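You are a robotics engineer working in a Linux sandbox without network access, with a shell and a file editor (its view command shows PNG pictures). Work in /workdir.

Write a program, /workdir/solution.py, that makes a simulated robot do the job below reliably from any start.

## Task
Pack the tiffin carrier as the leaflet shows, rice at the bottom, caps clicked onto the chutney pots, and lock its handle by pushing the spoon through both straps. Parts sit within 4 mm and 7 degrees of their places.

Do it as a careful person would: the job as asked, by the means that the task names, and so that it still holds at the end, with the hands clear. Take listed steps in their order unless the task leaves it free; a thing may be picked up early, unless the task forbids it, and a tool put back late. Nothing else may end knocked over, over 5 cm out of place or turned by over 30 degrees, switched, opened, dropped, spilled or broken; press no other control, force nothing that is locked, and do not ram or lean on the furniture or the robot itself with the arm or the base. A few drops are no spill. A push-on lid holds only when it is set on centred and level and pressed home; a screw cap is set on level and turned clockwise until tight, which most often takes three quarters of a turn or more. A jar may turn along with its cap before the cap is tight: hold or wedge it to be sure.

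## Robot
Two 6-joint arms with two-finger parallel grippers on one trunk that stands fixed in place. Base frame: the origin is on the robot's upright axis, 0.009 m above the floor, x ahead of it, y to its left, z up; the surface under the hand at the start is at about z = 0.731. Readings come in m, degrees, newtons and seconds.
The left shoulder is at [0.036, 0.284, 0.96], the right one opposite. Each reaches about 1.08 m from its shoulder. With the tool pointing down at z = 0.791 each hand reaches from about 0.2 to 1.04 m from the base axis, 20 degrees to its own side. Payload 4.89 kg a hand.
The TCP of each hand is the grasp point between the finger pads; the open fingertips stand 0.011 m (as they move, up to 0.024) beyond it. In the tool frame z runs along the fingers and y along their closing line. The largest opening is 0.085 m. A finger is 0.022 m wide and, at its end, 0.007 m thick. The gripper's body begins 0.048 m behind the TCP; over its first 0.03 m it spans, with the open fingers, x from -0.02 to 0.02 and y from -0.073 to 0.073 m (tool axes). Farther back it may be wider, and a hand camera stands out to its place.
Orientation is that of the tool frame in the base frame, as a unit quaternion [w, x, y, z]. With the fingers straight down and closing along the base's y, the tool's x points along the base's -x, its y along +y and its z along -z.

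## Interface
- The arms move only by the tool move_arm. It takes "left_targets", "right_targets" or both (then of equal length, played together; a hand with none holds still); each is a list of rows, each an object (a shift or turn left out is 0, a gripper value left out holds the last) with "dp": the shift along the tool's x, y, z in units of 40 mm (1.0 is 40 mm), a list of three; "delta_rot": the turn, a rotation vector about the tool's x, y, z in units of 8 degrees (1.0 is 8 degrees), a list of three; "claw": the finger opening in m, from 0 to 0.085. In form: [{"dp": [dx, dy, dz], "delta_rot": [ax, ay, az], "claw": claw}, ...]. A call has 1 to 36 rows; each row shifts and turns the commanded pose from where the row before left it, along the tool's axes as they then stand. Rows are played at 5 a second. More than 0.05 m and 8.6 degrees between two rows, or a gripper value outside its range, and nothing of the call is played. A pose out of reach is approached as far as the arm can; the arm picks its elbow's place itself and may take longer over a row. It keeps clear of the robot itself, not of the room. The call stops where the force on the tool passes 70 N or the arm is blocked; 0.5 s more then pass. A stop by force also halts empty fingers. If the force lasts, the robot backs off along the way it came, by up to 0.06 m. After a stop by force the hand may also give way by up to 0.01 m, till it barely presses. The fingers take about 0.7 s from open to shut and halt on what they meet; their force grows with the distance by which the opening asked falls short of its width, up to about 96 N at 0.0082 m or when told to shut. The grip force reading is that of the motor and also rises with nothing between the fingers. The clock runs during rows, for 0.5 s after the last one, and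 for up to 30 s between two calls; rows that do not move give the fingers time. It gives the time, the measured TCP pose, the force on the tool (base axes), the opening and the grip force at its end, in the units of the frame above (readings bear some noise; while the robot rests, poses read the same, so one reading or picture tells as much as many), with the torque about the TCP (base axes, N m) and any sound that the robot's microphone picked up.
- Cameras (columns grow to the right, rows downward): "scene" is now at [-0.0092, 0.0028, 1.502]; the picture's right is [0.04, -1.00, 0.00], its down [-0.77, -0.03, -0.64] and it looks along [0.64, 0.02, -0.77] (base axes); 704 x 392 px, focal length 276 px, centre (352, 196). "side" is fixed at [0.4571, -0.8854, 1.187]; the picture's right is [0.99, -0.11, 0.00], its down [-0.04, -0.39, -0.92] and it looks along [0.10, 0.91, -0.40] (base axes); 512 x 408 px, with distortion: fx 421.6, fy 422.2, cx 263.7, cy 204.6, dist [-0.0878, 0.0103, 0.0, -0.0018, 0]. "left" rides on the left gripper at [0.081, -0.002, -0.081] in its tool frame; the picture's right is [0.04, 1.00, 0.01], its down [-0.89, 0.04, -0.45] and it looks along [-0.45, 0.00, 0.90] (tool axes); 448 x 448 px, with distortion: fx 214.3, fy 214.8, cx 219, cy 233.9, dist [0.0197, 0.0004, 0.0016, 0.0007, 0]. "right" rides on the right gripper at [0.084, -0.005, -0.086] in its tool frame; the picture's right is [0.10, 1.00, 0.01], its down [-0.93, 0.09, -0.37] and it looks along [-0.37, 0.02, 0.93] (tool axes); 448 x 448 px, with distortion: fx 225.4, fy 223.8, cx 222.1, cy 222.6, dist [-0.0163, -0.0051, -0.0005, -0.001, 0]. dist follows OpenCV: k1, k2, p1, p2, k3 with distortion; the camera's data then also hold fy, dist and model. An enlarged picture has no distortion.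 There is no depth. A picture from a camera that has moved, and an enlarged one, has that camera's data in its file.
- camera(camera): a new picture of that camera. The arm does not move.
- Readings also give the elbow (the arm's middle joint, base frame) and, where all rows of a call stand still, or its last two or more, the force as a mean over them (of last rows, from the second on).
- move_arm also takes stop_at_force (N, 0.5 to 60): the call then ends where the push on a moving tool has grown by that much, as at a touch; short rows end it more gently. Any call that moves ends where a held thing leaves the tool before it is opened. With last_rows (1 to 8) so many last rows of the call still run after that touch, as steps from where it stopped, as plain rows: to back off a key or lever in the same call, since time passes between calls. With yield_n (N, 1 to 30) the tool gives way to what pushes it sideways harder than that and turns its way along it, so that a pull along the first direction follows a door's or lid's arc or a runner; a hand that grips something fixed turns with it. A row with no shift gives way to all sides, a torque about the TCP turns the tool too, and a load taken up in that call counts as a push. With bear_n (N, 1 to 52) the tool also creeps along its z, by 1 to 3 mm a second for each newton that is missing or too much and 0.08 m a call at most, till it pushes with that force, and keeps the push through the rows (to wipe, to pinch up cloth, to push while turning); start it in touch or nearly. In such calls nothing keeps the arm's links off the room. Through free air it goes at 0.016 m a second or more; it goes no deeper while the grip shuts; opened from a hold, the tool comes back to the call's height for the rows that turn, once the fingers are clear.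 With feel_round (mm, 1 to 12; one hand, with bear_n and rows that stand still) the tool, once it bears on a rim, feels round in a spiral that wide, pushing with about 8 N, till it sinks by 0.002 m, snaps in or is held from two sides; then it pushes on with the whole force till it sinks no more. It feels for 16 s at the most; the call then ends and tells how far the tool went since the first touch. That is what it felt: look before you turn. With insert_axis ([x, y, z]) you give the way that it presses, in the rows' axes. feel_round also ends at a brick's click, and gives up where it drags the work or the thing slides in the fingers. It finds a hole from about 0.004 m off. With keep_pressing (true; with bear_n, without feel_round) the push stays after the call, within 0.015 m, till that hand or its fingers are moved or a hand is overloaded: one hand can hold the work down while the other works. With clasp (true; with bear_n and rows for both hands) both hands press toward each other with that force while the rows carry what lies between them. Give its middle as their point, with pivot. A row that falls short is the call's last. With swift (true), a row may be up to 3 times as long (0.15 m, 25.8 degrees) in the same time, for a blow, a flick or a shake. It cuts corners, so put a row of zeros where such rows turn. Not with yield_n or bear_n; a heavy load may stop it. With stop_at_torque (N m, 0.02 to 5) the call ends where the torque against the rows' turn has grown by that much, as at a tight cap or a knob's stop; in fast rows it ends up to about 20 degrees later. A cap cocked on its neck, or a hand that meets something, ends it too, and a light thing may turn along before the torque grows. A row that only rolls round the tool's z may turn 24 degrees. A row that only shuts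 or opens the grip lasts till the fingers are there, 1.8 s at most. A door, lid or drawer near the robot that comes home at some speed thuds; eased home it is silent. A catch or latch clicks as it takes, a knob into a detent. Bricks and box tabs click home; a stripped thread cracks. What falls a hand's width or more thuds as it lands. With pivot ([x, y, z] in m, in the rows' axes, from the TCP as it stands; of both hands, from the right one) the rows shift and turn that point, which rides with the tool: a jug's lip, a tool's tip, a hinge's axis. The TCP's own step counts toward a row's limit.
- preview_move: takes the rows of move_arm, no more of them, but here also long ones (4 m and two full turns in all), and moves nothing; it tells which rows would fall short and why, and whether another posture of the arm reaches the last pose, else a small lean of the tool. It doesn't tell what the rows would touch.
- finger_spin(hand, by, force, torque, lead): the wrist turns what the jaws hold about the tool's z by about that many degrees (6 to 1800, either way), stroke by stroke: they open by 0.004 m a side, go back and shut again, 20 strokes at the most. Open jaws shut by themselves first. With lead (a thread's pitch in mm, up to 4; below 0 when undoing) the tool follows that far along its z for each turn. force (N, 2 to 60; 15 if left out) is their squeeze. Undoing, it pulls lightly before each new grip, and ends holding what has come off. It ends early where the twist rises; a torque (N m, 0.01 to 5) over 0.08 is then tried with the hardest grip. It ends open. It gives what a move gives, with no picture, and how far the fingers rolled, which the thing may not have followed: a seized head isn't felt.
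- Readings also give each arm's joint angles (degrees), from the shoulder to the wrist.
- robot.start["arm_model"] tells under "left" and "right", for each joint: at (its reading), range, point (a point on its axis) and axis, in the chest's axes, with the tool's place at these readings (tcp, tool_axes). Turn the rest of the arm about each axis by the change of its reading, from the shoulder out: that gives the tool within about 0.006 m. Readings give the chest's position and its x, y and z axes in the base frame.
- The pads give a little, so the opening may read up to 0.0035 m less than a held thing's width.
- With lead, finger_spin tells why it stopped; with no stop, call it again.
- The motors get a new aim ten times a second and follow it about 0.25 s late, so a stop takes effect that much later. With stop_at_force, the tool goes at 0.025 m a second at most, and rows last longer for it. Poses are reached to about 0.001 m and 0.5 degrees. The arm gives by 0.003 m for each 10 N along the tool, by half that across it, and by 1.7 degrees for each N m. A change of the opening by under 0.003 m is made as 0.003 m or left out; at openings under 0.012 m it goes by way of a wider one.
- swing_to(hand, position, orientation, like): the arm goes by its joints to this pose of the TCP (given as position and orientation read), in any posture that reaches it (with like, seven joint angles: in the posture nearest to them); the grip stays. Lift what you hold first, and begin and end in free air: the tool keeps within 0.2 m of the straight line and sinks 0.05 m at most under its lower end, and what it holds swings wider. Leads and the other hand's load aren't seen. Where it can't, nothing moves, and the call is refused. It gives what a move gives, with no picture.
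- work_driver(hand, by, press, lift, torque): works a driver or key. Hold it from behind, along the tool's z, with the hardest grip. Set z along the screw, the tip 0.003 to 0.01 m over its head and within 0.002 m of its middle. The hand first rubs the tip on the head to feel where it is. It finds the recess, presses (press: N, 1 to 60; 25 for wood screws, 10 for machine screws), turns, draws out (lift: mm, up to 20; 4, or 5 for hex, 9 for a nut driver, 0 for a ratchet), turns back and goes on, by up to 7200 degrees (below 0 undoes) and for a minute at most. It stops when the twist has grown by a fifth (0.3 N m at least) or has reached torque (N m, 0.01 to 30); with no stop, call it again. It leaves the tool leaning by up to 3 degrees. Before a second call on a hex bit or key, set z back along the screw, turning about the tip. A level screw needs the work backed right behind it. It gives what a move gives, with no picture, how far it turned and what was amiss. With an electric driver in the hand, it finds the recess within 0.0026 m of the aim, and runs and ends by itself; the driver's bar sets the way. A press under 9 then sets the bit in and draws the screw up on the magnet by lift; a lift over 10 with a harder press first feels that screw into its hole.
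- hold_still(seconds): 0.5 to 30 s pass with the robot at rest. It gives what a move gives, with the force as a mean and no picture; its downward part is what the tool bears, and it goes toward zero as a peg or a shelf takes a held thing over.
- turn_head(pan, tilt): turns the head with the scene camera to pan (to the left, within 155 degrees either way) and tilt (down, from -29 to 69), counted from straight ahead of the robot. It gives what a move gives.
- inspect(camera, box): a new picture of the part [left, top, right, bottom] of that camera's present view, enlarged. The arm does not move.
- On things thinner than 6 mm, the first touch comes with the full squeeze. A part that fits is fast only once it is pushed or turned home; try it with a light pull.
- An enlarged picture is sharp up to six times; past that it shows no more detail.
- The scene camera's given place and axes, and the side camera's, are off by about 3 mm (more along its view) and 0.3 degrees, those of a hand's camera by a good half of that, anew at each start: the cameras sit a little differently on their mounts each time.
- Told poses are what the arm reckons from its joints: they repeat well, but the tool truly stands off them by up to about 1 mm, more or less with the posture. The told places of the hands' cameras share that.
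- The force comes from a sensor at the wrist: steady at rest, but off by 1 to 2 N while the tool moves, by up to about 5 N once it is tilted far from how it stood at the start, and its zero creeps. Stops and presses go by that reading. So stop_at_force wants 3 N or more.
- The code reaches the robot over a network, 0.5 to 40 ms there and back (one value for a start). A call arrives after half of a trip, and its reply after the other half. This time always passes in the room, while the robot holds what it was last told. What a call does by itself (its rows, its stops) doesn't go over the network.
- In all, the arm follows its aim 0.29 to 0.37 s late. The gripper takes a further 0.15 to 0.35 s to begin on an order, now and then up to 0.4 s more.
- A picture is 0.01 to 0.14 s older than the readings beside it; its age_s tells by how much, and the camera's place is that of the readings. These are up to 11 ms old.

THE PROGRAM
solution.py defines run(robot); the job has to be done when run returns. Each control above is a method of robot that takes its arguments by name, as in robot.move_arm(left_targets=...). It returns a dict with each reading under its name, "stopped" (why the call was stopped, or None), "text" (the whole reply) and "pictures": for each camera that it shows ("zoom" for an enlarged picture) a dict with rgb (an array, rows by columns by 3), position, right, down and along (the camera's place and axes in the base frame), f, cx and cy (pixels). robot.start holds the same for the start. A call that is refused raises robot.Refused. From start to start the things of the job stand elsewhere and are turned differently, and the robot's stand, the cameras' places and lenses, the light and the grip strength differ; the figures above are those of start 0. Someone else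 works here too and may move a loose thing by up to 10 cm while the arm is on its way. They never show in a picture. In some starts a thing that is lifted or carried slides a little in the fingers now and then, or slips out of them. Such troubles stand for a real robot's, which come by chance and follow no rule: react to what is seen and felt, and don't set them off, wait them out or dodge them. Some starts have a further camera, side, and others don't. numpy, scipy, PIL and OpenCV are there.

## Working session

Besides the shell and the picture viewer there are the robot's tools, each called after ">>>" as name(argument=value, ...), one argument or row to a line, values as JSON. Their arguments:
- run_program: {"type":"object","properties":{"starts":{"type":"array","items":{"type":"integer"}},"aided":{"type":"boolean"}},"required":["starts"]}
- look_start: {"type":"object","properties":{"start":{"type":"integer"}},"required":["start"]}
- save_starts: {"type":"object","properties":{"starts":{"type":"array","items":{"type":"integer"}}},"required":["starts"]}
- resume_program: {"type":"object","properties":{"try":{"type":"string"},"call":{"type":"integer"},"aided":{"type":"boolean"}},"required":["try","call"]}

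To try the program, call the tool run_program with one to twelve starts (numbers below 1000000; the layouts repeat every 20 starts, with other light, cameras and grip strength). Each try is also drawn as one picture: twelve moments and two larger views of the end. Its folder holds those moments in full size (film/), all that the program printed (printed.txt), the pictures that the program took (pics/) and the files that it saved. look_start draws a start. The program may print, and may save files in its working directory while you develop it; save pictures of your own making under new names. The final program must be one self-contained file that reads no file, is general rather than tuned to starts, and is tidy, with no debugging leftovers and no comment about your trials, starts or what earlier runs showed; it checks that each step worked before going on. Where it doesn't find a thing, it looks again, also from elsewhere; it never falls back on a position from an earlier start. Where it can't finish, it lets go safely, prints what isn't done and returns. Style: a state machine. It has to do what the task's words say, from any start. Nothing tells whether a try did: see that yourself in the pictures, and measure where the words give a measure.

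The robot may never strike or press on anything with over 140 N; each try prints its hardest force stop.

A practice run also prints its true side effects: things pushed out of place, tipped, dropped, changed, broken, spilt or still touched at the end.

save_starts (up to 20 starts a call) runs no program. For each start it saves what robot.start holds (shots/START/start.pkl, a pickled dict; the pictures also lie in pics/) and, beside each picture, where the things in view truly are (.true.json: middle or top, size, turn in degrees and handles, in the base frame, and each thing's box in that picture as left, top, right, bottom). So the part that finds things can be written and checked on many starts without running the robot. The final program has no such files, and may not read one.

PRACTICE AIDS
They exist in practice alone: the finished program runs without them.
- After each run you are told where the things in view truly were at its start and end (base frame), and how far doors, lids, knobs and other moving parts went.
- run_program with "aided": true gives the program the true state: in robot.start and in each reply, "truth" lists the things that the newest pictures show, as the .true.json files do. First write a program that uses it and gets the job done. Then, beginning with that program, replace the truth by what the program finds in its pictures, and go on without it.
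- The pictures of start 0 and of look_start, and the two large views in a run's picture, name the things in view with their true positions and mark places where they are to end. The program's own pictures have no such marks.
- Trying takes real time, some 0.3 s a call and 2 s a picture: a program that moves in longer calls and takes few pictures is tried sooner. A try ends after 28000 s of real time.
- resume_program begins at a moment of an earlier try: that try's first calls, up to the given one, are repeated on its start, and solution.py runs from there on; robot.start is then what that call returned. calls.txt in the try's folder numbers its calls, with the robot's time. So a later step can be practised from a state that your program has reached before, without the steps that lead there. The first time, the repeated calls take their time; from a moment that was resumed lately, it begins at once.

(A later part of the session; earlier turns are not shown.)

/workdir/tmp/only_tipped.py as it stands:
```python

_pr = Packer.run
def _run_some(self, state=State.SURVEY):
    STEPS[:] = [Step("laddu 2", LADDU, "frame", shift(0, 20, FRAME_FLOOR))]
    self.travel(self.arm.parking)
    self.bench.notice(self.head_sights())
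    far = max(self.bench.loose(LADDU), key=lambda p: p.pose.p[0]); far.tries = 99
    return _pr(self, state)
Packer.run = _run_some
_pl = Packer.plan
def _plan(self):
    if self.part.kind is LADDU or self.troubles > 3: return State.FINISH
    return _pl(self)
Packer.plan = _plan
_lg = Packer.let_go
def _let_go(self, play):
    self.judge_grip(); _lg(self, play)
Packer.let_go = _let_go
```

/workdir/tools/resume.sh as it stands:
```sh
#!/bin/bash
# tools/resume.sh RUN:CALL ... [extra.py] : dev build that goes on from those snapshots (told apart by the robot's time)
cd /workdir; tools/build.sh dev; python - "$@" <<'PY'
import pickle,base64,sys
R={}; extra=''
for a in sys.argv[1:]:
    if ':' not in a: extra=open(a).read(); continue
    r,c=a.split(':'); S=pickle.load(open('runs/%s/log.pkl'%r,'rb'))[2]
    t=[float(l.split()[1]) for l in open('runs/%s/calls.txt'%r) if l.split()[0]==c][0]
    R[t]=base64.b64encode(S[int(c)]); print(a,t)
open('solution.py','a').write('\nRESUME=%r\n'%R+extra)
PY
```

```bash
cd /workdir && sed -n 1,340p src/i_job.py
```

```text
# ----------------------------------------------------------------------------------------------------- the job

class State(Enum):
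    SURVEY = auto()
    CALIBRATE = auto()
    CHOOSE = auto()
    SEARCH = auto()
    LOOK = auto()
    PLAN = auto()
    TAKE = auto()
    HAND_OVER = auto()
    AIM = auto()
    PLACE = auto()
    THREAD = auto()
    SET_ASIDE = auto()
    NUDGE = auto()
    PRESS = auto()
    CHECK = auto()
    RECOVER = auto()
    FINISH = auto()


class Grip(Enum):
    GOOD = auto()
    POOR = "it has shifted in the fingers"
    LOST = "it slipped out of the fingers"


SURFACE_GUESS = 740.0
TROUBLES_A_STEP = 12
DODGES = np.r_[circle(0, 0, 1), circle(1.5, 0, 4), circle(2.8, 0, 8)]   # where to try next when a part catches
SPOON_LEGS = (138, 3.5), (24, 20), (0, 3.5)     # how far the spoon has yet to go after each push, and its speed
CALIBRATION_VIEWS = [((0, 0, 1), 270, 0), ((-0.5, 0, 1), 290, 0), ((0, -0.5, 1), 300, -90), ((0.35, 0, 1), 290, -45),
                     ((0, 0.5, 1), 300, 0), ((-0.2, 0, 1), 280, 90), ((0, 0, 1), 430, 45)]


class Packer:
    """The state machine. Each state is the method of its name, which returns the next state or raises Trouble."""

    def __init__(self, robot):
        self.robot = robot
        self.head = Camera(robot, "scene")
        self.arms = [Arm(robot, "left"), Arm(robot, "right")]
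        self.arms[1].other, self.arms[0].other = self.arms
        self.bench = None
        self.packed = {}        # the parts in place, by the name of their step
        self.troubles = 0       # in the present step
        self.part = None        # the part at work,
        self.seat = None        # where it is going,
        self.visit = None       # how the hand gets to it or to its seat,
        self.held = None        # and its pose in the tool frame while it is gripped
        self.way_out = []       # the poses that lead the hand back to the safe height

    def run(self, state=State.SURVEY):
        while state:
            try:
                state = getattr(self, state.name.lower())()
            except (Trouble, self.robot.Refused) as trouble:
                print(f"{self.step.name if self.step else 'end'}: {trouble}")
                self.troubles += 1
                if state is State.FINISH:
                    break
                state = State.RECOVER if self.troubles < TROUBLES_A_STEP else State.FINISH
        undone = [step.name for step in STEPS if step.name not in self.packed]
        print("Not done: " + ", ".join(undone) if undone else "The tiffin carrier is packed and locked.")

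    # ---- states

    def survey(self):
        """Finds the frame, the leaflet and the loose parts roughly, from afar."""
        for arm in self.arms:
            arm.move(arm.parking)
        for eye, y in product([self.head] + self.arms, (0, 250, -250)):
            sights = [(eye.view(middle, 180), middle, (170, 200)) for middle in lattice((520, 800), y, SURFACE_GUESS)]
            frame = best_of(find for sight, scale in product(sights, span(0.9, 1.16, 0.02))
                            for find in recognise(FRAME, *sight, scale))
            if frame:
                break
        else:
            raise Trouble("the frame is nowhere to be seen")
        self.bench = bench = Bench(frame.pose, frame.scale)
        behind = bench.board @ (0, -170, 0)
        leaflet = best_of(recognise(LEAFLET, self.head.view(behind, 230), behind, (100, 170), 1.0))
        bench.parts.append(Part(LEAFLET, leaflet.pose if leaflet else Pose(behind), loose=False))
        self.move_in()
        bench.notice(self.head_sights())
        return State.CALIBRATE

    def calibrate(self):
        """Learns how each hand's camera sits, and the size of the parts, from views round a tin."""
        bench, rounds, frame_views = self.bench, [], []
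        for arm in self.arms:
            self.use(arm)
            tins = [part for part in bench.loose() if part.kind in TINS]
            if not tins:
                raise Trouble("no tin is to be seen")
            tin = min(tins, key=lambda part: apart(part.pose.p, arm.shoulder))
            views = [self.views(self.middle(tin), 95, [direction], distance, yaw)[0]
                     for direction, distance, yaw in CALIBRATION_VIEWS]
            found = measure_size(views, tin.pose, bench.scale)
            if found.quality < 0.5:
                raise Trouble(f"the views of the {arm.name} camera don't agree")
            bench.anchor(Pose((*bench.board.p[:2], found.pose.p[2]), bench.board.axes), found.scale)
            rounds.append((arm, views, found))
        sizes, weights = zip(*((found.scale, (1.02 - found.quality) ** -2) for _, _, found in rounds))
        bench.anchor(bench.board, np.average(sizes, weights=weights))
        for arm, views, found in reversed(rounds):
            arm.camera.correction = arm.camera.correction @ fit_mount(views, found.pose, bench.scale).correction
            self.use(arm)
            frame_views += self.stereo(Part(FRAME, bench.board.raised(60)), 130)
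        found = measure(FRAME, frame_views, bench.board, bench.scale, 30)
        if found.quality < 0.4:
            raise Trouble("the frame isn't where it seemed to be")
        bench.anchor(found.pose, bench.scale)
        self.move_in()
        self.packed["frame"] = bench.frame
        return State.CHOOSE

    def choose(self):
        if not self.step:
            return State.FINISH
        parts = self.bench.loose(self.step.kind)
        if not parts:
            return State.SEARCH
        self.part = min(parts, key=lambda part: (not self.bench.in_carrier(part.pose.p), part.tries))
        self.part.tries += 1
        return State.LOOK

    def search(self):
        """Looks for a missing part from afar, then from close by: all over the bench, and on top of other parts."""
        bench, kind = self.bench, self.step.kind
        self.travel(self.arm.parking)
        bench.notice(self.head_sights())
        for sight in self.sweep(bench.board @ lattice((400, 150, -150, -400), (-150, 30, 210), 0), (140, 170)):
            bench.notice([sight])
            if kind is HANDLE:
                bench.notice_stray(TOPPLED_HANDLE, sight)
        tops = [part.pose.p + 10 * UP for part in bench.loose() if part.kind in TIERS and kind is not IDLI]
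        for sight in self.sweep([np.r_[bench.board.p[:2], self.true_seat().p[2] + 5], *tops], (70, 90)):
            bench.notice_stray(kind, sight)
        if not bench.loose(kind):
            raise Trouble("it is nowhere to be seen")
        return State.CHOOSE

    def look(self):
        """Measures the part and its neighbours."""
        bench, part = self.bench, self.part
        self.use(self.arms[bool(bench.aside(part.pose.p) < 0) or part.kind is SPOON])
        if part.kind.small and bench.in_carrier(part.pose.p):
            self.look_into_carrier()
        views = self.stereo(part, part.kind.radius / 2 + 100)
        bench.notice([(view, np.r_[part.pose.p[:2], bench.board.p[2]], (120, 120)) for view in views])
        if part not in bench.parts:
            close_by = (other for other in bench.loose(part.kind.proper) if apart(other.pose.p, part.pose.p) < 80)
            self.part = part = next(close_by, part)
        for other in bench.loose():
            if apart(other.pose.p, part.pose.p) < other.kind.radius / 2 + part.kind.radius / 2 + 85:
                if bench.in_carrier(other.pose.p):
                    guess = other.pose.raised(self.true_seat().p[2] - other.pose.p[2])
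                    found = measure(other.kind.on_any_ground, views, guess, bench.scale, seated=True)
                else:
                    found = measure(other.kind, views, other.pose, bench.scale)
                likely = other is part or abs(found.pose.p[2] - other.pose.p[2]) < 16
                likely = likely and bench.vacant(found.pose.p, other) and not mistaken(other.kind, views, found)
                if found.quality > 0.45 and likely:
                    other.pose = found.pose
                elif other is part:
                    bench.parts.remove(part)
        if part not in bench.parts:
            raise Trouble("it isn't where it was last seen")
        part.kind = as_it_lies(part.kind, views, part.pose, bench)
        return self.accept() if self.sits_right() and not part.kind.lie else State.PLAN

    def plan(self):
        """Chooses hand and grip, or both hands for a tin. What no grip gets to its seat goes to a free spot first."""
        bench, part = self.bench, self.part
        if part.kind is IDLI and part.pose.tilt < 7 and np.linalg.norm(part.pose.p - self.true_seat().p) < 8:
            return State.NUDGE
        pairs = [self.arms, self.arms[::-1]] if part.kind in TINS else []
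        singles = [(arm, None) for arm in self.arms if arm.side * bench.aside(part.pose.p) > -200]
        seats = [self.true_seat()] * (part.kind is not TIPPED_LADDU) + bench.free_spots(part)
        for self.seat, teams in product(seats, (pairs, singles)):
            visits = {arm: visit for arm, helper in teams if (visit := plan_take(arm, bench, part, self.seat, helper))}
            if visits:
                self.use(min(visits, key=lambda arm: visits[arm].cost + 0.15 * (arm is not self.arm)))
                self.visit = visits[self.arm]
                return State.TAKE
        raise Trouble("no hand can get at it")

    def take(self):
        arm, part, hold, scale = self.arm, self.part, HOLDS[self.part.kind], self.bench.scale
        grip = part.pose.inverse() @ self.visit.goal
        part.grasps += (self.visit.goal,)
        opening = hold.width * scale + OPEN_TO_TAKE
        for helper, offset in self.visit.helpers.items():
            arm.join(helper, offset, self.visit.top, opening)
        self.approach(self.visit, opening)
        view = arm.view(self.middle(part), part.kind.radius * scale + 15)
        found = fit(part.kind, [view], part.pose, scale, (1, 1, 1, 0, 0, 0.5 * bool(part.kind.period)))
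        if found.quality < 0.4:
            raise Trouble("it has moved")
        part.pose = found.pose
        if part.kind is SPOON:
            self.bench.rests = self.bench.rests or part.pose
        goal = part.pose @ grip
        arm.settle(goal.moved(0.7 * LIFT))
        if arm.feel(goal.raised(-hold.dip), 4, speed=12, near=3 + hold.dip) > 3 + hold.dip:
            raise Trouble("the fingers met something")
        self.close_on(arm, hold)
        error = arm.pose.inverse() @ goal
        self.held = turn(y=error.rotation[1]).moved(error.p * (1, 0, 1)) @ grip.inverse()
        if part.kind is SPOON and part.pose.p[2] > self.bench.board.p[2] + TIN_HEIGHT:
            self.way_out = [pose.moved(part.pose.axes[:, 0] * SPOON_STROKE * scale) for pose in (goal, self.way_out[1])]
        if arm.feel(self.way_out[0], 9 if part.kind in TINS else 5, speed=25):
            self.let_go(OPEN_TO_TAKE)
            self.way_out = [aloft(arm, self.bench, arm.goal)]
            raise Trouble("it doesn't come free")
        self.way_out.pop(0)
        self.measure_load()
        self.withdraw()
        if part.kind.lie:
            return State.HAND_OVER
        return State.AIM if self.bench.in_carrier(self.seat.p) else State.SET_ASIDE

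    def hand_over(self):
        """Passes a part that was picked up as it had fallen to the other hand, which takes it the right way up."""
        giver, taker, part, scale = self.arm, self.arm.other, self.part, self.bench.scale
        visit, hold = plan_hand_over(giver, self.bench, part, self.held.inverse()), HOLDS[part.kind.proper]
        if not visit:
            return State.SET_ASIDE
        grip = self.held.inverse() @ visit.helpers[taker]
        ways = {giver: way_to_meeting(giver, visit.goal), taker: way_to_meeting(taker, visit.goal @ self.held @ grip)}
        giver.move(ways[giver][0], speed=100)
        self.way_out = ways[giver][::-1]
        giver.move(*ways[giver], visit.goal, speed=100, rest=2)
        self.measure_load()
        taker.move(ways[taker][0], opening=hold.width * scale + OPEN_TO_TAKE)
        try:
            goal = giver.pose @ self.held @ grip
            taker.move(*ways[taker], rest=2)
            taker.settle(goal @ shift(z=-35))
            if taker.feel(goal, 4, speed=12, near=3) > 3:
                raise Trouble("the other hand's fingers met something")
            self.close_on(taker, hold)
            held = taker.pose.inverse() @ giver.pose @ self.held @ part.kind.lie.scaled(scale)
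            self.let_go(5)
            self.arm, self.held, part.kind, self.way_out = taker, held, part.kind.proper, ways[taker][::-1]
        finally:
            idle = self.arm.other
            idle.move(*ways[idle][::-1], speed=60)
            idle.travel(idle.parking)
        self.withdraw()
        self.measure_load()
        return State.AIM

    def aim(self):
        """Measures the seat and plans the way into it.

        A lid that fell on the carrier's edge would roll away, so at first it goes straight to its seat as last seen.
        """
        if self.find_way_in() and (self.part.kind is not LID or self.troubles > 3):
            self.measure_seat()
            self.find_way_in()
        if not self.visit:
            return State.SET_ASIDE
        return State.THREAD if self.part.kind is SPOON else State.PLACE

    def place(self):
        arm, hold = self.arm, HOLDS[self.part.kind]
        self.approach(self.visit)
        arm.settle(self.visit.hover)
        self.land(self.visit, hold)
        self.part.pose = self.visit.rest.levelled()
        self.let_go(hold.play)
        self.withdraw()
        return State.CHECK

    def thread(self):
        """Pushes the spoon through one strap after the other, lined up before each with the head's camera."""
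        self.approach(self.visit)
        misses = 0
        for stop, speed in SPOON_LEGS:
            while not self.push_spoon(stop, speed, DODGES[misses % len(DODGES)] / 2.7):
                misses += 1
                if misses == 2 * len(DODGES):
                    raise Trouble("it doesn't go through the straps")
        self.part.pose = self.seat
        self.let_go(HOLDS[SPOON].play)
        self.withdraw()
        return State.CHECK

    def set_aside(self):
        self.put_down()
        raise Trouble("it was set aside for a better grip")

    def check(self):
        """Looks whether the part sits where the leaflet has it."""
        part, scale = self.part, self.bench.scale
        views = self.look_into_carrier() if part.kind.small else self.close_ups(part)
        if part.kind is SPOON:
            self.remeasure(self.packed["handle"], views)
        found = measure(part.kind.on_any_ground, views, self.true_seat(), scale, 12, twist=6, seated=True)
        if found.quality < 0.4 or mistaken(part.kind, views, found):
            raise Trouble("it isn't to be seen in its place")
        part.pose = found.pose
        if not self.sits_right():
            raise Trouble("it doesn't sit right")
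        return self.accept()

    def nudge(self):
        """Brings the open fingers down round an idli that has bounced off its seat, and pushes it back with one pad."""
        part, seat = self.part, self.true_seat()
        arm, visit = self.hand_for(partial(plan_nudge, seat=seat))
        self.approach(visit, HOLDS[IDLI].width * self.bench.scale + 2 * NUDGE_PLAY)
        arm.settle(visit.hover)
        if arm.feel(visit.goal, 3, speed=7, near=1) > 1:
            raise Trouble("the fingers met something")
        push = visit.goal.axes[:, 1] * (visit.goal.axes[:, 1] @ (seat.p - part.pose.p))
        slack = NUDGE_PLAY + 1.7    # the pad meets the idli above its widest
        arm.feel(visit.goal.moved(push + slack * unit(push)), 3, speed=5)
        arm.move(visit.goal.moved(push), speed=10)
        self.way_out[0] = visit.hover.moved(push)
        self.withdraw()
        return State.CHECK

    def press(self):
        """Presses a cap with the fingertips, harder and harder, until it clicks."""
        arm, visit = self.hand_for(plan_press)
        self.approach(visit, 0)
        arm.feel(visit.goal.raised(-4), 3, speed=7, near=8)
        for force in (20, 35, 52):
            if not self.clicked:
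                arm.play([{}] * 10, bear_n=force)
        arm.catch_up()
        if not self.clicked:
            raise Trouble("it didn't click")
        self.tick_off()
```

```bash
cd /workdir && sed -n 341,660p src/i_job.py
```

```text
        self.withdraw()
        self.look_into_carrier()
        return State.CHOOSE

    def recover(self):
        """Brings the hand back to the safe height, and goes on with the part or looks for it anew."""
        grip = self.get_clear()
        if not self.packed:
            return State.SURVEY
        if not self.held:
            return State.CHOOSE
        if grip is Grip.GOOD and self.troubles % 3:
            return State.HAND_OVER if self.part.kind.lie else State.AIM
        return State.SET_ASIDE

    def finish(self):
        """Sets down what is still held, and takes the hand away."""
        self.get_clear()
        if self.held:
            self.put_down()
        self.travel(self.arm.parking)

    # ---- what is being done

    @property
    def step(self):
        """The next step. A part that already lies in the carrier goes to the nearest of its kind's free seats."""
        undone, part = [step for step in STEPS if step.name not in self.packed], self.part
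        if undone and part and part.loose and part.kind is undone[0].kind and self.bench.in_carrier(part.pose.p):
            return min((step for step in undone if step.kind is part.kind),
                       key=lambda step: apart(self.true_seat(step).p, part.pose.p))
        return undone[0] if undone else None

    @property
    def load(self):
        return self.held @ (self.bench.scale * self.part.kind.solid)

    def middle(self, part):
        return part.pose @ (UP * part.kind.level * self.bench.scale)

    def true_seat(self, step=None):
        """A step's seat, drawn a little towards the frame's axis so that the tiers' small offsets don't add up."""
        step = step or self.step
        base = self.packed[step.base]
        return base.pose.levelled().moved(-np.clip(base.off_axis / 2, -1, 1)) @ step.seat.scaled(self.bench.scale)

    @property
    def clicked(self):
        return any(arm.clicked for arm in self.arms)

    def sits_right(self):
        """Whether the part lies in its seat. A near miss counts only after some tries at putting it right."""
        kind, strict = self.part.kind, self.troubles < 4
        if kind is CAP and self.clicked and self.bench.in_carrier(self.part.pose.p):
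            return True
        error, offset = self.true_seat().inverse() @ self.part.pose, 4
        if kind is IDLI:    # it has play in its quarter, and can be nudged only sideways
            offset = 2.6 if strict and abs(error.p[1]) > 1.6 else 5
        lean = 7 if kind.small else 1 if kind in TIERS and strict else 2
        return np.linalg.norm(error.p) < offset and error.tilt < lean

    def accept(self):
        return State.PRESS if self.part.kind is CAP else self.tick_off()

    def find_way_in(self):
        self.seat = self.true_seat()
        self.visit = plan_release(self.arm, self.bench, self.part, self.seat, self.held.inverse())
        return self.visit

    def tick_off(self):
        self.part.loose = False
        self.packed[self.step.name] = self.part
        self.troubles = 0
        for arm in self.arms:
            arm.clicked = False
        return State.CHOOSE

    # ---- seeing

    def head_sights(self):
        middles = self.bench.board @ lattice((370, 0, -370), (-130, 170), 0)
        return [(self.head.view(middle, 180), middle, (170, 210)) for middle in middles]

    def sweep(self, places, extent):
        """Sights of one place after the other, as long as the part that is due is missing."""
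        for place in places:
            if not self.bench.loose(self.step.kind):
                self.use(self.arms[bool(self.bench.aside(place) < 0)])
                yield self.views(place, extent[1] + 30, [UP], 400)[0], place, extent

    def views(self, point, radius, directions, distance=300, yaw=None):
        views = []
        for pose in vantages(self.arm, self.bench, point, directions, distance, yaw):
            self.travel(pose, rest=2)
            views.append(self.arm.view(point, radius))
        return views

    def stereo(self, part, radius, spread=0.28):
        """Two views from above, past the carrier's sides; after each trouble from somewhat elsewhere."""
        point, board = self.middle(part), self.bench.board
        outward = board.axes[:, 0] if self.bench.in_carrier(point) else point - board.p
        outward = part.pose.axes[:, 0] if part.kind.proper is SPOON else outward
        change = (0, 25, -25)[self.troubles % 3]
        across = turn(z=change) @ (spread * unit(np.cross(UP, outward)))
        return self.views(point, radius, [UP + across, UP - across], 260, self.arm.yaw(self.arm.goal) + 2 * change)

    def close_ups(self, part):
        spread = 0.2 if part.kind in TINS else 0.28     # a tin's wall would hide what lies in it
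        return self.stereo(part, part.kind.radius * self.bench.scale + 15, spread)

    def look_into_carrier(self):
        """Views of the top tin, which is measured anew in them."""
        tin = [part for part in self.packed.values() if part.kind in TINS][-1]
        views = self.close_ups(tin)
        self.remeasure(tin, views)
        return views

    def remeasure(self, part, views):
        """Brings a part of the carrier, and what lies in it, up to date: the stack shifts a little as it grows."""
        scale, frame = self.bench.scale, self.bench.frame
        kind = SEATED_HANDLE if part.kind is HANDLE else part.kind.on_any_ground
        guesses = [part.pose]
        if kind is not STRAPS:
            guesses.append(triangulate(kind, views, part.pose, scale, 12, height_known=True))
        slack = 3, 3, {FRAME: 0, STRAPS: 0, SEATED_HANDLE: 0.2}.get(kind, 3), 0, 0, 1.5 * bool(kind.period)
        found = refit(kind, views, guesses, scale, slack)
        if found.quality < 0.3:
            raise Trouble(f"the {part.kind.name} isn't to be seen in its place")
        for content in self.bench.contents(part):
            content.pose = found.pose @ part.pose.inverse() @ content.pose
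        part.pose = found.pose
        if kind in TINS:
            centred = Pose((*part.pose.p[:2], frame.pose.p[2]), part.pose.axes)
            found = refit(STRAPS, views, [frame.pose, centred], scale, (2, 1, 0, 0, 0, 1))
        if kind in (*TINS, STRAPS) and found.quality > 0.5:
            frame.pose = found.pose
            part.off_axis = (part.off_axis + (part.pose.p - frame.pose.p) * (1, 1, 0)) / 2

    def measure_seat(self):
        """Measures seat and load with the hand turned as it will be there, so that the camera's errors cancel."""
        arm, bench, base = self.arm, self.bench, self.packed[self.step.base]
        base = Part(STRAPS, base.pose) if self.part.kind is HANDLE else base
        tool = Pose(axes=self.visit.goal.axes)
        ahead, views = np.arcsin(tool.axes[2, 0]) / (5 if self.part.kind is SPOON else 2) + 0.05, []
        for side in (0.25, -0.25):
            back = tool @ unit(np.array([np.sin(ahead), side, -np.cos(ahead)]))
            pose = tool.moved(self.middle(base) + 200 * back) @ Pose(-arm.camera.mount.p)
            pose = pose.moved(back * (aloft(arm, bench, pose, self.load).p[2] - pose.p[2]) / back[2])
            self.travel(arm.drawn_in(aloft(arm, bench, pose, self.load)), rest=2)
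            views.append(arm.view(self.middle(base), 125 if base.kind is FRAME else base.kind.radius * 1.2 + 20))
        self.measure_load()
        before = base.pose
        self.remeasure(base, views)
        if self.part.kind is SPOON:     # these views run along the handle and tell little about it lengthwise
            base.pose = base.pose @ shift(x=(base.pose.inverse() @ before).p[0])

    def judge_grip(self):
        """Sees how the part sits in the fingers, if it still does. The grip on soft food is too light to go by."""
        arm, kind, scale = self.arm, self.part.kind, self.bench.scale
        view = arm.view(arm.pose @ self.held @ (UP * kind.level * scale), 1.3 * kind.radius * scale + 5)
        found = measure_held(kind, view, arm.pose, self.held, scale, len(arm.team))
        if found.quality > 0.58:
            self.held = arm.pose.inverse() @ found.pose
        if not (found.quality > 0.45 and HOLDS[kind].soft or arm.pinches()):
            return Grip.LOST
        return Grip.GOOD if found.quality > 0.3 and arm.spans(HOLDS[kind].width * scale) else Grip.POOR

    def measure_spoon(self):
        """Sees how the spoon lies against the handle; returns how far it has yet to go."""
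        arm, scale = self.arm, self.bench.scale
        if not arm.pinches():
            raise Trouble(Grip.LOST.value)
        view = self.head.view(self.seat @ (70, 0, 0), 115)
        found = sight_spoon(view, self.packed["handle"].pose, arm.pose @ self.held, scale)
        held = arm.pose.inverse() @ found.pose
        if found.quality > 0.45 and np.linalg.norm(held @ (BOWL_AT * scale, 0, 0) - PADS.p) < 20:
            self.held = held
        return (self.seat.inverse() @ arm.pose @ self.held).p[0] / scale

    def measure_load(self):
        if (grip := self.judge_grip()) is not Grip.GOOD:
            raise Trouble(grip.value)

    # ---- moving

    def move_in(self):
        """Tells the arms where the bench is, and parks them beside the carrier."""
        board = self.bench.board
        for arm in self.arms:
            beside, arm.neighbour = board @ lattice((330 * arm.side, -330 * arm.side), board.p[0] - 420, 440)
            arm.board, arm.parking = board, down().moved(beside)
            arm.move(arm.parking)

    def use(self, arm):
        if arm is not self.arm:
            self.travel(self.arm.parking)
            self.arm = arm

    def hand_for(self, planner):
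        """Puts to work the first hand for which a planner finds a way to the part; gives the hand and that way."""
        for arm in self.arm, self.arm.other:
            if visit := planner(arm, self.bench, self.part):
                self.use(arm)
                return arm, visit
        raise Trouble("no hand can get at it")

    def travel(self, pose, **options):
        self.arm.travel(pose, 140 if self.held else 200, **options)

    def approach(self, visit, opening=None):
        self.travel(visit.top, opening=opening)
        self.way_out = [visit.top]
        if not self.held:
            self.arm.move(visit.hover, speed=100, rest=2)
        elif self.arm.feel(visit.hover, 4, speed=25):
            raise Trouble("it met something on its way down")
        self.way_out = [visit.hover, visit.top]

    def withdraw(self):
        while self.way_out:
            self.arm.move(self.way_out[0], speed=50 if len(self.way_out) > 1 else 120)
            self.way_out.pop(0)
        if not self.held:
            self.arm.part_ways()

    def close_on(self, arm, hold):
        """Closes in two goes, as fast fingers dent.

        Jaws that are sent a millimetre past their first touch press hard, so soft food is felt for in small steps.
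        """
        width = hold.width * self.bench.scale
        for tighter in 0.2 * self.part.slips + 0.35 * np.arange(10 if hold.soft else 1):
            opening = width - hold.squeeze - tighter
            if width > 12:
                arm.claw(max(opening + 3.2, width + 1.3 - tighter))
            arm.claw(opening)
            if arm.pinches() and arm.spans(width):
                if arm.squeeze < 10 and not hold.soft:
                    arm.claw(opening - 3.2)
                return
        arm.claw(width + OPEN_TO_TAKE)
        raise Trouble("the fingers didn't get hold of it")

    def let_go(self, play):
        """Opens no wider than need be, so that the pads guide what drops."""
        self.held = None
        for wider in (0, 3):
            self.arm.claw(HOLDS[self.part.kind].width * self.bench.scale + play + wider)
            if self.arm.squeeze < 1.2:
                break

    def land(self, visit, hold):
        """Feels the way into the seat, making up for what the part slides in the fingers.

        Where the part catches on an edge, it tries again a little to the side.
        """
        arm, back = self.arm, unit(visit.way)
        across = unit(np.cross(back, (1, 0, 0)))
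        dodges = DODGES @ [across, np.cross(back, across), back]
        aim, load, misses = visit.goal, self.load, 0
        for _ in dodges:
            self.measure_load()
            if np.linalg.norm(self.load - load, axis=1).max() > 2:
                aim, load, misses = visit.rest @ self.held.inverse(), self.load, 0
                if np.linalg.norm((aim.inverse() @ visit.goal).rotation) > 4:
                    raise Trouble("it has turned in the fingers")
            goal = aim.moved(dodges[misses])
            arm.move(goal.moved(back * (back @ (arm.goal.p - goal.p))), speed=20)
            short = arm.feel(goal.moved(-hold.beyond * back), 4, speed=7, near=hold.near + hold.beyond) - hold.beyond
            if hold.beyond and not arm.touched:
                raise Trouble("it finds nothing to rest on")
            if short < hold.near + min(misses, 5) * (self.part.kind in TINS):   # a tin that sags touches down early
                return
            arm.move(goal.moved((short + 3) * back), speed=20, rest=2)
            misses += 1
        raise Trouble("it doesn't go into its place")

    def push_spoon(self, stop, speed, dodge):
        """Lines the spoon up and pushes it on; tells whether it got there. Where it meets something, it backs off."""
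        arm, scale = self.arm, self.bench.scale
        neck, back, to_go = shift(x=58 * scale), scale * self.seat.axes[:, 0], self.measure_spoon()
        aim = self.seat @ neck @ turn(y=dodge[1], z=dodge[0]) @ neck.inverse() @ self.held.inverse()
        arm.settle(aim.moved(to_go * back))
        self.way_out[0] = aim.moved(SPOON_STROKE * back)
        if arm.try_move(aim.moved(stop * back), speed=speed, stop_at_force=3):
            return True
        arm.move(arm.goal.moved(5 * back), speed=20, rest=2)
        return False

    def put_down(self):
        """Sets the part on a free spot, feeling all the way down, as it may hang lower than it should."""
        arm, bench, part = self.arm, self.bench, self.part
        visit = plan_put_down(arm, bench, part, self.held)
        self.travel(visit.top)
        self.way_out = [visit.top]
        if not arm.feel(visit.goal.raised(20), 4, speed=25):
            arm.feel(visit.goal.raised(-HOLDS[part.kind].beyond), 4, speed=7, near=12)
        part.pose = visit.rest.levelled()
        self.let_go(HOLDS[part.kind].play)
        self.withdraw()

    def get_clear(self):
        """Withdraws the hand, and tells how it holds the part, if it held it."""
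        grip = self.held and self.judge_grip()
        if grip is Grip.LOST:
            fallen = (self.arm.pose @ self.held).levelled()
            level = self.true_seat() if self.bench.in_carrier(fallen.p) else self.bench.board
            self.part.pose = fallen.raised(level.p[2] - fallen.p[2])
            self.part.slips += 1
            self.let_go(HOLDS[self.part.kind].play)
        self.withdraw()
        return grip


def run(robot):
    Packer(robot).run()
```

```bash
cd /workdir && bash tools/resume.sh 058_start11:56 058_start17:56 058_start57:56 tmp/only_tipped.py; cat dev/*.py | head -120; cat tools/t.py tools/d.py tools/build.sh
```

```text
2355 solution.py
058_start11:56 84.1
058_start17:56 86.7
058_start57:56 85.0


def run(robot):
    arms = {n: Arm(robot, n) for n in ("left", "right")}
    scene = Camera(robot, "scene")
    data = []
    truth = {}
    def keep(tag, v, **kw):
        r = LOG[-1][2]
        for t in r.get("truth", []): truth[(t["name"], tuple(np.round(t["centre"], 2)))] = t
        data.append(dict(tag=tag, pic=r["pictures"]["zoom"], cam=LOG[-1][1]["camera"], tool=v.tool and (v.tool.p, v.tool.axes), opening=v.opening, truth=r.get("truth"), **kw))
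    try:
        for a in arms.values(): a.move(a.parking)
        for x, y in product((470, 780), (-370, 0, 370)):
            keep("scene", scene.view((x, y, 750), 180))
        things = [t for t in robot.camera(camera="scene")["truth"] if t["size"][0] < .25]
        sp = [t for t in things if "spoon" in t["name"]][0]
        if not any("frame" in t["name"] for t in things):
            things.append(dict(name="frame", centre=np.array(sp["centre"]) + turn(z=sp["yaw"] + 90) @ (.185, 0, .03), size=[.2, .2, .17]))
        for a in arms.values():
            a.bench = turn(z=sp["yaw"] + 90).moved(1000 * np.array(sp["centre"])); a.ELBOW_ROOM = 500
            a.parking = down().moved(a.bench @ (-70, 330 * a.side, 420)); a.move(a.parking)
        for a in arms.values():
            def look(tag, c, rad, d, dist, yaw=None, **kw):
                ps = [p for dy in (0,.15,.3,.45) for y in sorted(range(-135,136,45),key=lambda y:abs(y-(yaw or 0))) for p in [a.viewpoint(c, np.array(d)-(0,dy*a.side,0), dist, y)] if a.reaches(p)]
                if not ps: print("no view", tag); return
                if not a.try_move(ps[0], rest=2): print(a.reading["text"][-300:])
                keep(tag, a.view(c, rad), err=a.pose.p - ps[0].p, **kw)
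            tins = [t for t in things if t["name"].endswith(" tin")]
            t = min(tins, key=lambda t: apart(1000 * np.array(t["centre"]), a.shoulder)); c = 1000 * np.array(t["centre"]) + (0, 0, 24)
            for d, dist, yaw in [((0, 0, 1), 270, 0), ((-.5, 0, 1), 290, 0), ((0, -.5, 1), 300, -90), ((.35, 0, 1), 290, -45), ((0, .5, 1), 300, 0), ((-.2, 0, 1), 280, 90), ((0, 0, 1), 430, 45)]:
                look("cal", c, 90, d, dist, yaw, thing=t)
            for t in sorted(things, key=lambda t: t["centre"][1]):
                c = 1000 * np.array(t["centre"])
                if (c[1] - 1000 * sp["centre"][1]) * a.side < -35: continue
                to = unit((a.shoulder - c) * (1, 1, 0)); across = np.cross(UP, to)
                k = 0.15 + max(0, apart(c, a.shoulder) - 720) / 500
                for s in (-1, 1) if c[1] < 250 else (-2.2, -.2):
                    look(t["name"], c, t["size"][0] * 500 + 22, UP + k * to + s * .22 * across, 310, thing=t)
            for x in (500, 750):
                look("sweep", np.array([x, 300 * a.side, 750]), 300, (-.1, 0, 1), 400)
            a.move(a.parking)
    finally:
        pickle.dump((data, list(truth.values())), open("data.pkl", "wb")); LOG.clear()


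# ---- experiment: the wrapper lets each hard part fall once, somewhere on its way
STEPS[:] = [s for s in STEPS if s.kind not in (IDLI, LADDU)]
FALL = dict(done=set(), left=None, packer=None, rng=None, claw=0)
_ga = Tap.__getattr__
def _falling(self, name):
    call = _ga(self, name)
    if name != "move_arm": return call
    def move(**kw):
        P = FALL["packer"]; key = [k for k in kw if "targets" in k][0]; rows = kw[key]
        if "claw" in rows[0]: FALL["claw"] = rows[0]["claw"]
        if P and P.held and P.part.kind in (POT, CAP, LID, HANDLE, SPOON) and P.step.name not in FALL["done"] and len(kw) == 1 and "dp" in rows[0]:
            FALL["rng"] = FALL["rng"] or np.random.default_rng(int(self.start["pictures"]["scene"]["rgb"].sum()))
            if FALL["left"] is None: FALL["left"] = int(FALL["rng"].integers(0, 16))
            k = FALL["left"]; FALL["left"] -= len(rows)
            if k < len(rows):
                FALL["left"] = None; FALL["done"].add(P.step.name)
                rows = [dict(r) for r in (rows + [{}] * 4)[:k + 4]][:36]; rows[k]["claw"] = (P.arm.opening + 5) / 1000
                call(**{key: rows})
                reply = dict(call(**{key: [{}, {}, {}, {"claw": FALL["claw"]}, {}]}), stopped="the held thing left the tool")
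                t = [t for t in _ga(self, "camera")(camera="scene")["truth"] if NAMES.get(P.part.kind.name, P.part.kind.name) in t["name"] and t["size"][0] < .26]
                say("FELL", P.step.name, "from", 1000 * np.array(reply[key[:-7] + "position"]) - P.part.pose.p, "to", [((P.bench.board.inverse() @ (1000 * np.array(x["centre"]))).round().tolist(), x["tilt"]) for x in t])
                return reply
        return call(**kw)
    return move
Tap.__getattr__ = _falling
_choose = Packer.choose
def _choose_on(self):
    FALL["packer"] = self
    if self.step and self.troubles >= 5:
        say("GAVE UP", self.step.name)
        if self.step.kind in (HANDLE, SPOON): return State.FINISH
        if self.step.kind is POT: STEPS[:] = [s for s in STEPS if s.base != self.step.name]
        if self.step.kind is LID: STEPS[-2].seat = shift(z=HANDLE_SEAT - 13.7); del STEPS[-1]
        STEPS.remove(self.step); self.troubles = 0
    return _choose(self)
Packer.choose = _choose_on
print = lambda *a: None


# ---- development wrapper (never part of the final file)
import pickle, time, traceback, sys
LOG, FITS, TRACE = [], [], []
np.set_printoptions(precision=1, suppress=True, linewidth=200)
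TRUTH = {}
NAMES = {"rice tin": "rice", "quartered tin": "quartered", "green tin": "green", "pot": "chutney", "straps": "frame", "tin": " tin"}


KINDS = {k.name: k for k in list(globals().values())[::-1] if isinstance(k, Kind)} | {n: k for n, k in list(globals().items()) if isinstance(k, Kind)}
def kname(k): return [n for n, o in KINDS.items() if o.lie is k.lie][0] if k.lie else k.name


def say(*a):
    TRACE.append("%4d " % (len(LOG) - 1) + " ".join(str(x) for x in a))


def slim(reply):
    out = dict(reply)
    out["pictures"] = {k: dict(p, rgb=cv2.imencode(".jpg", p["rgb"][..., ::-1], [1, 97, cv2.IMWRITE_JPEG_SAMPLING_FACTOR, cv2.IMWRITE_JPEG_SAMPLING_FACTOR_444])[1]) for k, p in reply.get("pictures", {}).items()}
    return out


class Tap:
    def __init__(self, robot):
        self._robot, self.start, self.Refused = robot, robot.start, robot.Refused
        LOG.append(("start", {}, slim(robot.start)))

    def __getattr__(self, name):
        def call(**kw):
            try:
                reply = getattr(self._robot, name)(**kw)
            except self.Refused as e:
                LOG.append((name, kw, {"refused": str(e)})); say("REFUSED", e)
                raise
            LOG.append((name, kw, slim(reply)))
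# python tools/t.py RUN [a b] : compact trace;  without range: troubles with context
import sys,glob,re
for r in sorted(glob.glob('/workdir/runs/'+sys.argv[1]+('*' if '_' not in sys.argv[1] else ''))):
    T=[re.sub(r' +',' ',l).replace("{'stop_at_force': 4}",'feel').replace('[ ','[').replace(' ]',']').replace(' yaw - ',' ').strip()[:230] for l in open(r+'/trace.txt')]
    print('==',r[14:])
    if len(sys.argv)>3:
        for l in T:
            if not l.split()[0].isdigit() or int(sys.argv[2])<=int(l.split()[0])<=int(sys.argv[3]): print(l)
    else:
        n=int(sys.argv[2]) if len(sys.argv)>2 else 2
        keep=set()
        for i,l in enumerate(T):
            if 'TROUBLE' in l or 'Traceback' in l or 'REFUSED' in l:
                keep|=set(range(i-n,i+1)); keep.add(max(j for j in range(i) if re.match(r'\d+ [A-Z]{3}',T[j])))
        for i in sorted(keep): print(T[i])
import sys,pickle,glob,fnmatch,json,types
import numpy as np,cv2
np.set_printoptions(precision=2,suppress=True,linewidth=200)
for _f in sorted(glob.glob('/workdir/src/*.py')): exec(compile(open(_f).read(),_f,'exec'))
def data(run):
    return pickle.load(open(run+'/data.pkl','rb'))
def mkview(e,corr=Pose()):
    return View(e['pic'],corr,e['tool'] and Pose(*e['tool']),e['opening'])
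def sheet(ims,cols,out='/workdir/tmp/a.png',k=1):
    if k!=1: ims=[cv2.resize(i,None,fx=k,fy=k,interpolation=cv2.INTER_AREA) for i in ims]
    rows=[ims[i:i+cols] for i in range(0,len(ims),cols)]
    W=max(sum(i.shape[1] for i in r) for r in rows); Hh=sum(max(i.shape[0] for i in r) for r in rows)
    M=np.zeros((Hh,W,3),np.uint8); y=0
    for r in rows:
        x=0
        for i in r: M[y:y+i.shape[0],x:x+i.shape[1]]=i if i.ndim==3 else i[...,None]; x+=i.shape[1]
        y+=max(i.shape[0] for i in r)
    cv2.imwrite(out,M[...,::-1])
def label(im,t):
    im=np.ascontiguousarray(im).copy(); cv2.putText(im,str(t),(3,16),0,0.55,(255,255,0),1); return im
def kind_of(name):
    for k,K in (('rice','RICE_TIN'),('quartered','QUARTERED_TIN'),('green','GREEN_TIN'),('frame','FRAME'),('idli','IDLI'),('chutney','POT'),('cap','CAP'),('laddu','LADDU'),('lid','LID'),('handle','HANDLE'),('spoon','SPOON')):
        if k in name: return globals()[K]
def tpose(t): return turn(z=t.get('yaw',0)).moved(1000*np.array(t['centre'])-(0,0,500*t['size'][2]))
def draw(v,kind,pose,scale,k=1,col=(0,255,0),im=None):
    im=cv2.resize(v.rgb,None,fx=k,fy=k,interpolation=cv2.INTER_CUBIC) if im is None else im
    o=kind.seen(pose,scale,v.pose.p); vis=v.shows(o.points)
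    for u,s in zip((v.pixels(o.points)+.5)*k-.5,vis):
        if abs(u).max()<5000: cv2.circle(im,(int(round(u[0])),int(round(u[1]))),1,col if s else (255,0,0),-1)
    return im
RUNS=sorted(glob.glob('/workdir/runs/01[67]_*'),key=lambda r:r[-1])
def things_of(D):
    out={}
    for e in D:
        for t in e['truth'] or []:
            if t['size'][0]<.25: out[t['name'],tuple(np.round(t['centre'],2))]=t
    return list(out.values())
CAL=pickle.load(open('/workdir/tmp/cal.pkl','rb'))
def cview(r,e): return mkview(e,Pose(*CAL[r[-1],e['cam']][:2]) if e['cam']!='scene' else Pose())
CAL0=pickle.load(open('/workdir/tmp/cal0.pkl','rb'))
def old(run):
    return {e['tag']:e for e in pickle.load(open('/workdir/runs/%s_start0/log.pkl'%run,'rb'))}
def oview(e):
    c=CAL0.get(e['cam'],np.zeros(6)); corr=turn(*np.degrees(c[3:6])).moved(1000*c[:3])
    return View(e['pic'],corr,otool(e) if e['cam']==e['hand'] else None,min(85,1000*e['w']))
def otool(e): return Pose(1000*e['p'],e['R'])

def runlog(r):
    r=glob.glob('/workdir/runs/'+r+'*')[0]
    return pickle.load(open(r+'/log.pkl','rb'))
def lview(LOG,info):
    i,corr,tool,opening=info
    p=dict(LOG[i][2]['pictures']['zoom']); p['rgb']=cv2.imdecode(p['rgb'],1)[...,::-1].copy()
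    return View(p,Pose(*corr),tool and Pose(*tool),opening)
KINDS={k.name:k for k in list(globals().values())[::-1] if isinstance(k,Kind)}|{n:k for n,k in list(globals().items()) if isinstance(k,Kind)}
def fviews(L,n):
    f=L[1][n]; return KINDS[f['kind']],[lview(L[0],i) for i in f['views']],Pose(*f['guess']),Pose(*f['pose']),f['scale']
def truth_near(F,kind,p):
    ts=[t for t in F['truth'] or [] if kind_of(t['name']) is kind and t['size'][0]<.26]
    return min(ts,key=lambda t:np.linalg.norm(1000*np.array(t['centre'])-p.p),default=None)
def supportfn(kind,v,pose,s,reach=1.2):
    o=kind.seen(pose,s,v.pose.p); o=o[v.shows(o.points)]
    a,e,st=nearest_edges(v,o,kind.tint,reach); ok=st>2
    n=a@pose.axes; n*=np.sign(np.sum(n*(pose.inverse()@o.points-UP*kind.level*s),1))[:,None]
    return np.degrees(np.arcsin(n[ok,2])),(e*np.sum(n*(a@pose.axes),1))[ok]/s
def binned(x,y,edges):
    x,y=np.concatenate(x),np.concatenate(y)
    return ' '.join('%d:%.2f'%((a+b)/2,np.median(y[(x>=a)&(x<b)])) for a,b in zip(edges,edges[1:]) if ((x>=a)&(x<b)).sum()>8)
import io,zlib
def snap(run,call=None,L=None):
    S=(L or runlog(run))[2]
    if call is None: return sorted(S)
    class U(pickle.Unpickler):
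        def persistent_load(self, i):
            return {"kind": lambda: KINDS[i[1]], "robot": lambda: None, "class": lambda: globals()[i[1]], "rgb": lambda: np.zeros(i[1], np.uint8)}[i[0]]()
    return U(io.BytesIO(zlib.decompress(S[max(c for c in S if c<=call)]))).load()[0]
def upgrade(P):
    for a in getattr(P,"arms",()):
        if not hasattr(a,'helpers'): a.helpers={}; a.wrist=-UP*a.hand_length
        if not hasattr(a,'margin'): a.margin=0.
    if hasattr(P,'arms'):
        P.arms[1].other,P.arms[0].other=P.arms
        if P.bench and not hasattr(P.bench,'rests'): P.bench.rests=next((p.home for p in P.bench.parts+[P.part] if p and p.kind is SPOON),None)
    return P
_snap=snap
def snap(*a,**k): return upgrade(_snap(*a,**k))
def desc(g_): return "%s yaw %.0f pitch %.0f roll %.0f" % (g_.p.round(),(g_ @ turn(y=180)).yaw, np.degrees(np.arcsin(g_.axes[2, 0])), np.degrees(np.arcsin(g_.axes[2, 1])))
#!/bin/bash
# tools/build.sh [dev]
cd /workdir; python tools/lint.py || exit 1; cat src/*.py > solution.py
[ "$1" = dev ] && cat dev/log.py >> solution.py
python -c "import ast;ast.parse(open('/workdir/solution.py').read())" && python -c "import solution" && wc -l solution.py
```

>>> resume_program(
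  try="058_start11",
  call=56,
  aided=true,
)

```text
start 11: the program ran to its end; ended at 150 s after 33 calls; force stops 0; side effects: none; picture: runs/059_start11/film.png
truly, at the start (base frame, m): lemon rice tin middle [0.619, -0.161, 0.779], turned 62.0 degrees; quartered tiffin tin middle [0.577, 0.194, 0.779], turned -65.0 degrees; green lined tiffin tin middle [0.739, 0.205, 0.779], turned -87.0 degrees; small idli middle [0.592, -0.334, 0.766], turned -52.0 degrees; small idli middle [0.796, 0.447, 0.755], turned -78.0 degrees; small idli middle [0.694, 0.431, 0.755], turned -113.0 degrees; small idli middle [0.618, 0.371, 0.766], turned 149.0 degrees; chutney pot middle [0.51, 0.345, 0.769], turned 40.0 degrees; laddu middle [0.677, 0.106, 0.771], turned -110.0 degrees; chutney pot middle [0.727, -0.297, 0.769], turned -11.0 degrees; laddu middle [0.475, 0.047, 0.758], turned 110.0 degrees; tiffin lid middle [0.778, -0.187, 0.764], turned -101.0 degrees; tiffin carrier handle middle [0.617, 0.037, 0.783], turned -60.0 degrees; long locking spoon middle [0.566, 0.013, 0.768], turned -72.0 degrees; blue pot cap middle [0.659, -0.329, 0.761], turned -85.0 degrees; blue pot cap middle [0.929, -0.228, 0.749], turned -84.0 degrees
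truly, at the end (base frame, m): lemon rice tin middle [0.619, -0.161, 0.779], turned 62.0 degrees; quartered tiffin tin middle [0.577, 0.194, 0.779], turned -65.0 degrees; green lined tiffin tin middle [0.739, 0.205, 0.779], turned -87.0 degrees; small idli middle [0.592, -0.334, 0.766], turned -52.0 degrees; small idli middle [0.796, 0.447, 0.755], turned -78.0 degrees; small idli middle [0.694, 0.431, 0.755], turned -113.0 degrees; small idli middle [0.618, 0.371, 0.766], turned 149.0 degrees; chutney pot middle [0.51, 0.345, 0.769], turned 40.0 degrees; laddu middle [0.677, 0.106, 0.771], turned -110.0 degrees; chutney pot middle [0.727, -0.297, 0.769], turned -11.0 degrees; laddu middle [0.697, 0.331, 0.771], turned 83.0 degrees; tiffin lid middle [0.778, -0.187, 0.764], turned -101.0 degrees; tiffin carrier handle middle [0.617, 0.037, 0.783], turned -60.0 degrees; long locking spoon middle [0.566, 0.013, 0.768], turned -72.0 degrees; blue pot cap middle [0.659, -0.329, 0.761], turned -85.0 degrees; blue pot cap middle [0.929, -0.228, 0.749], turned -84.0 degrees
laddu 2: it was set aside for a better grip
Not done: laddu 2
real 53 s, cpu 8 s, calls 34
```

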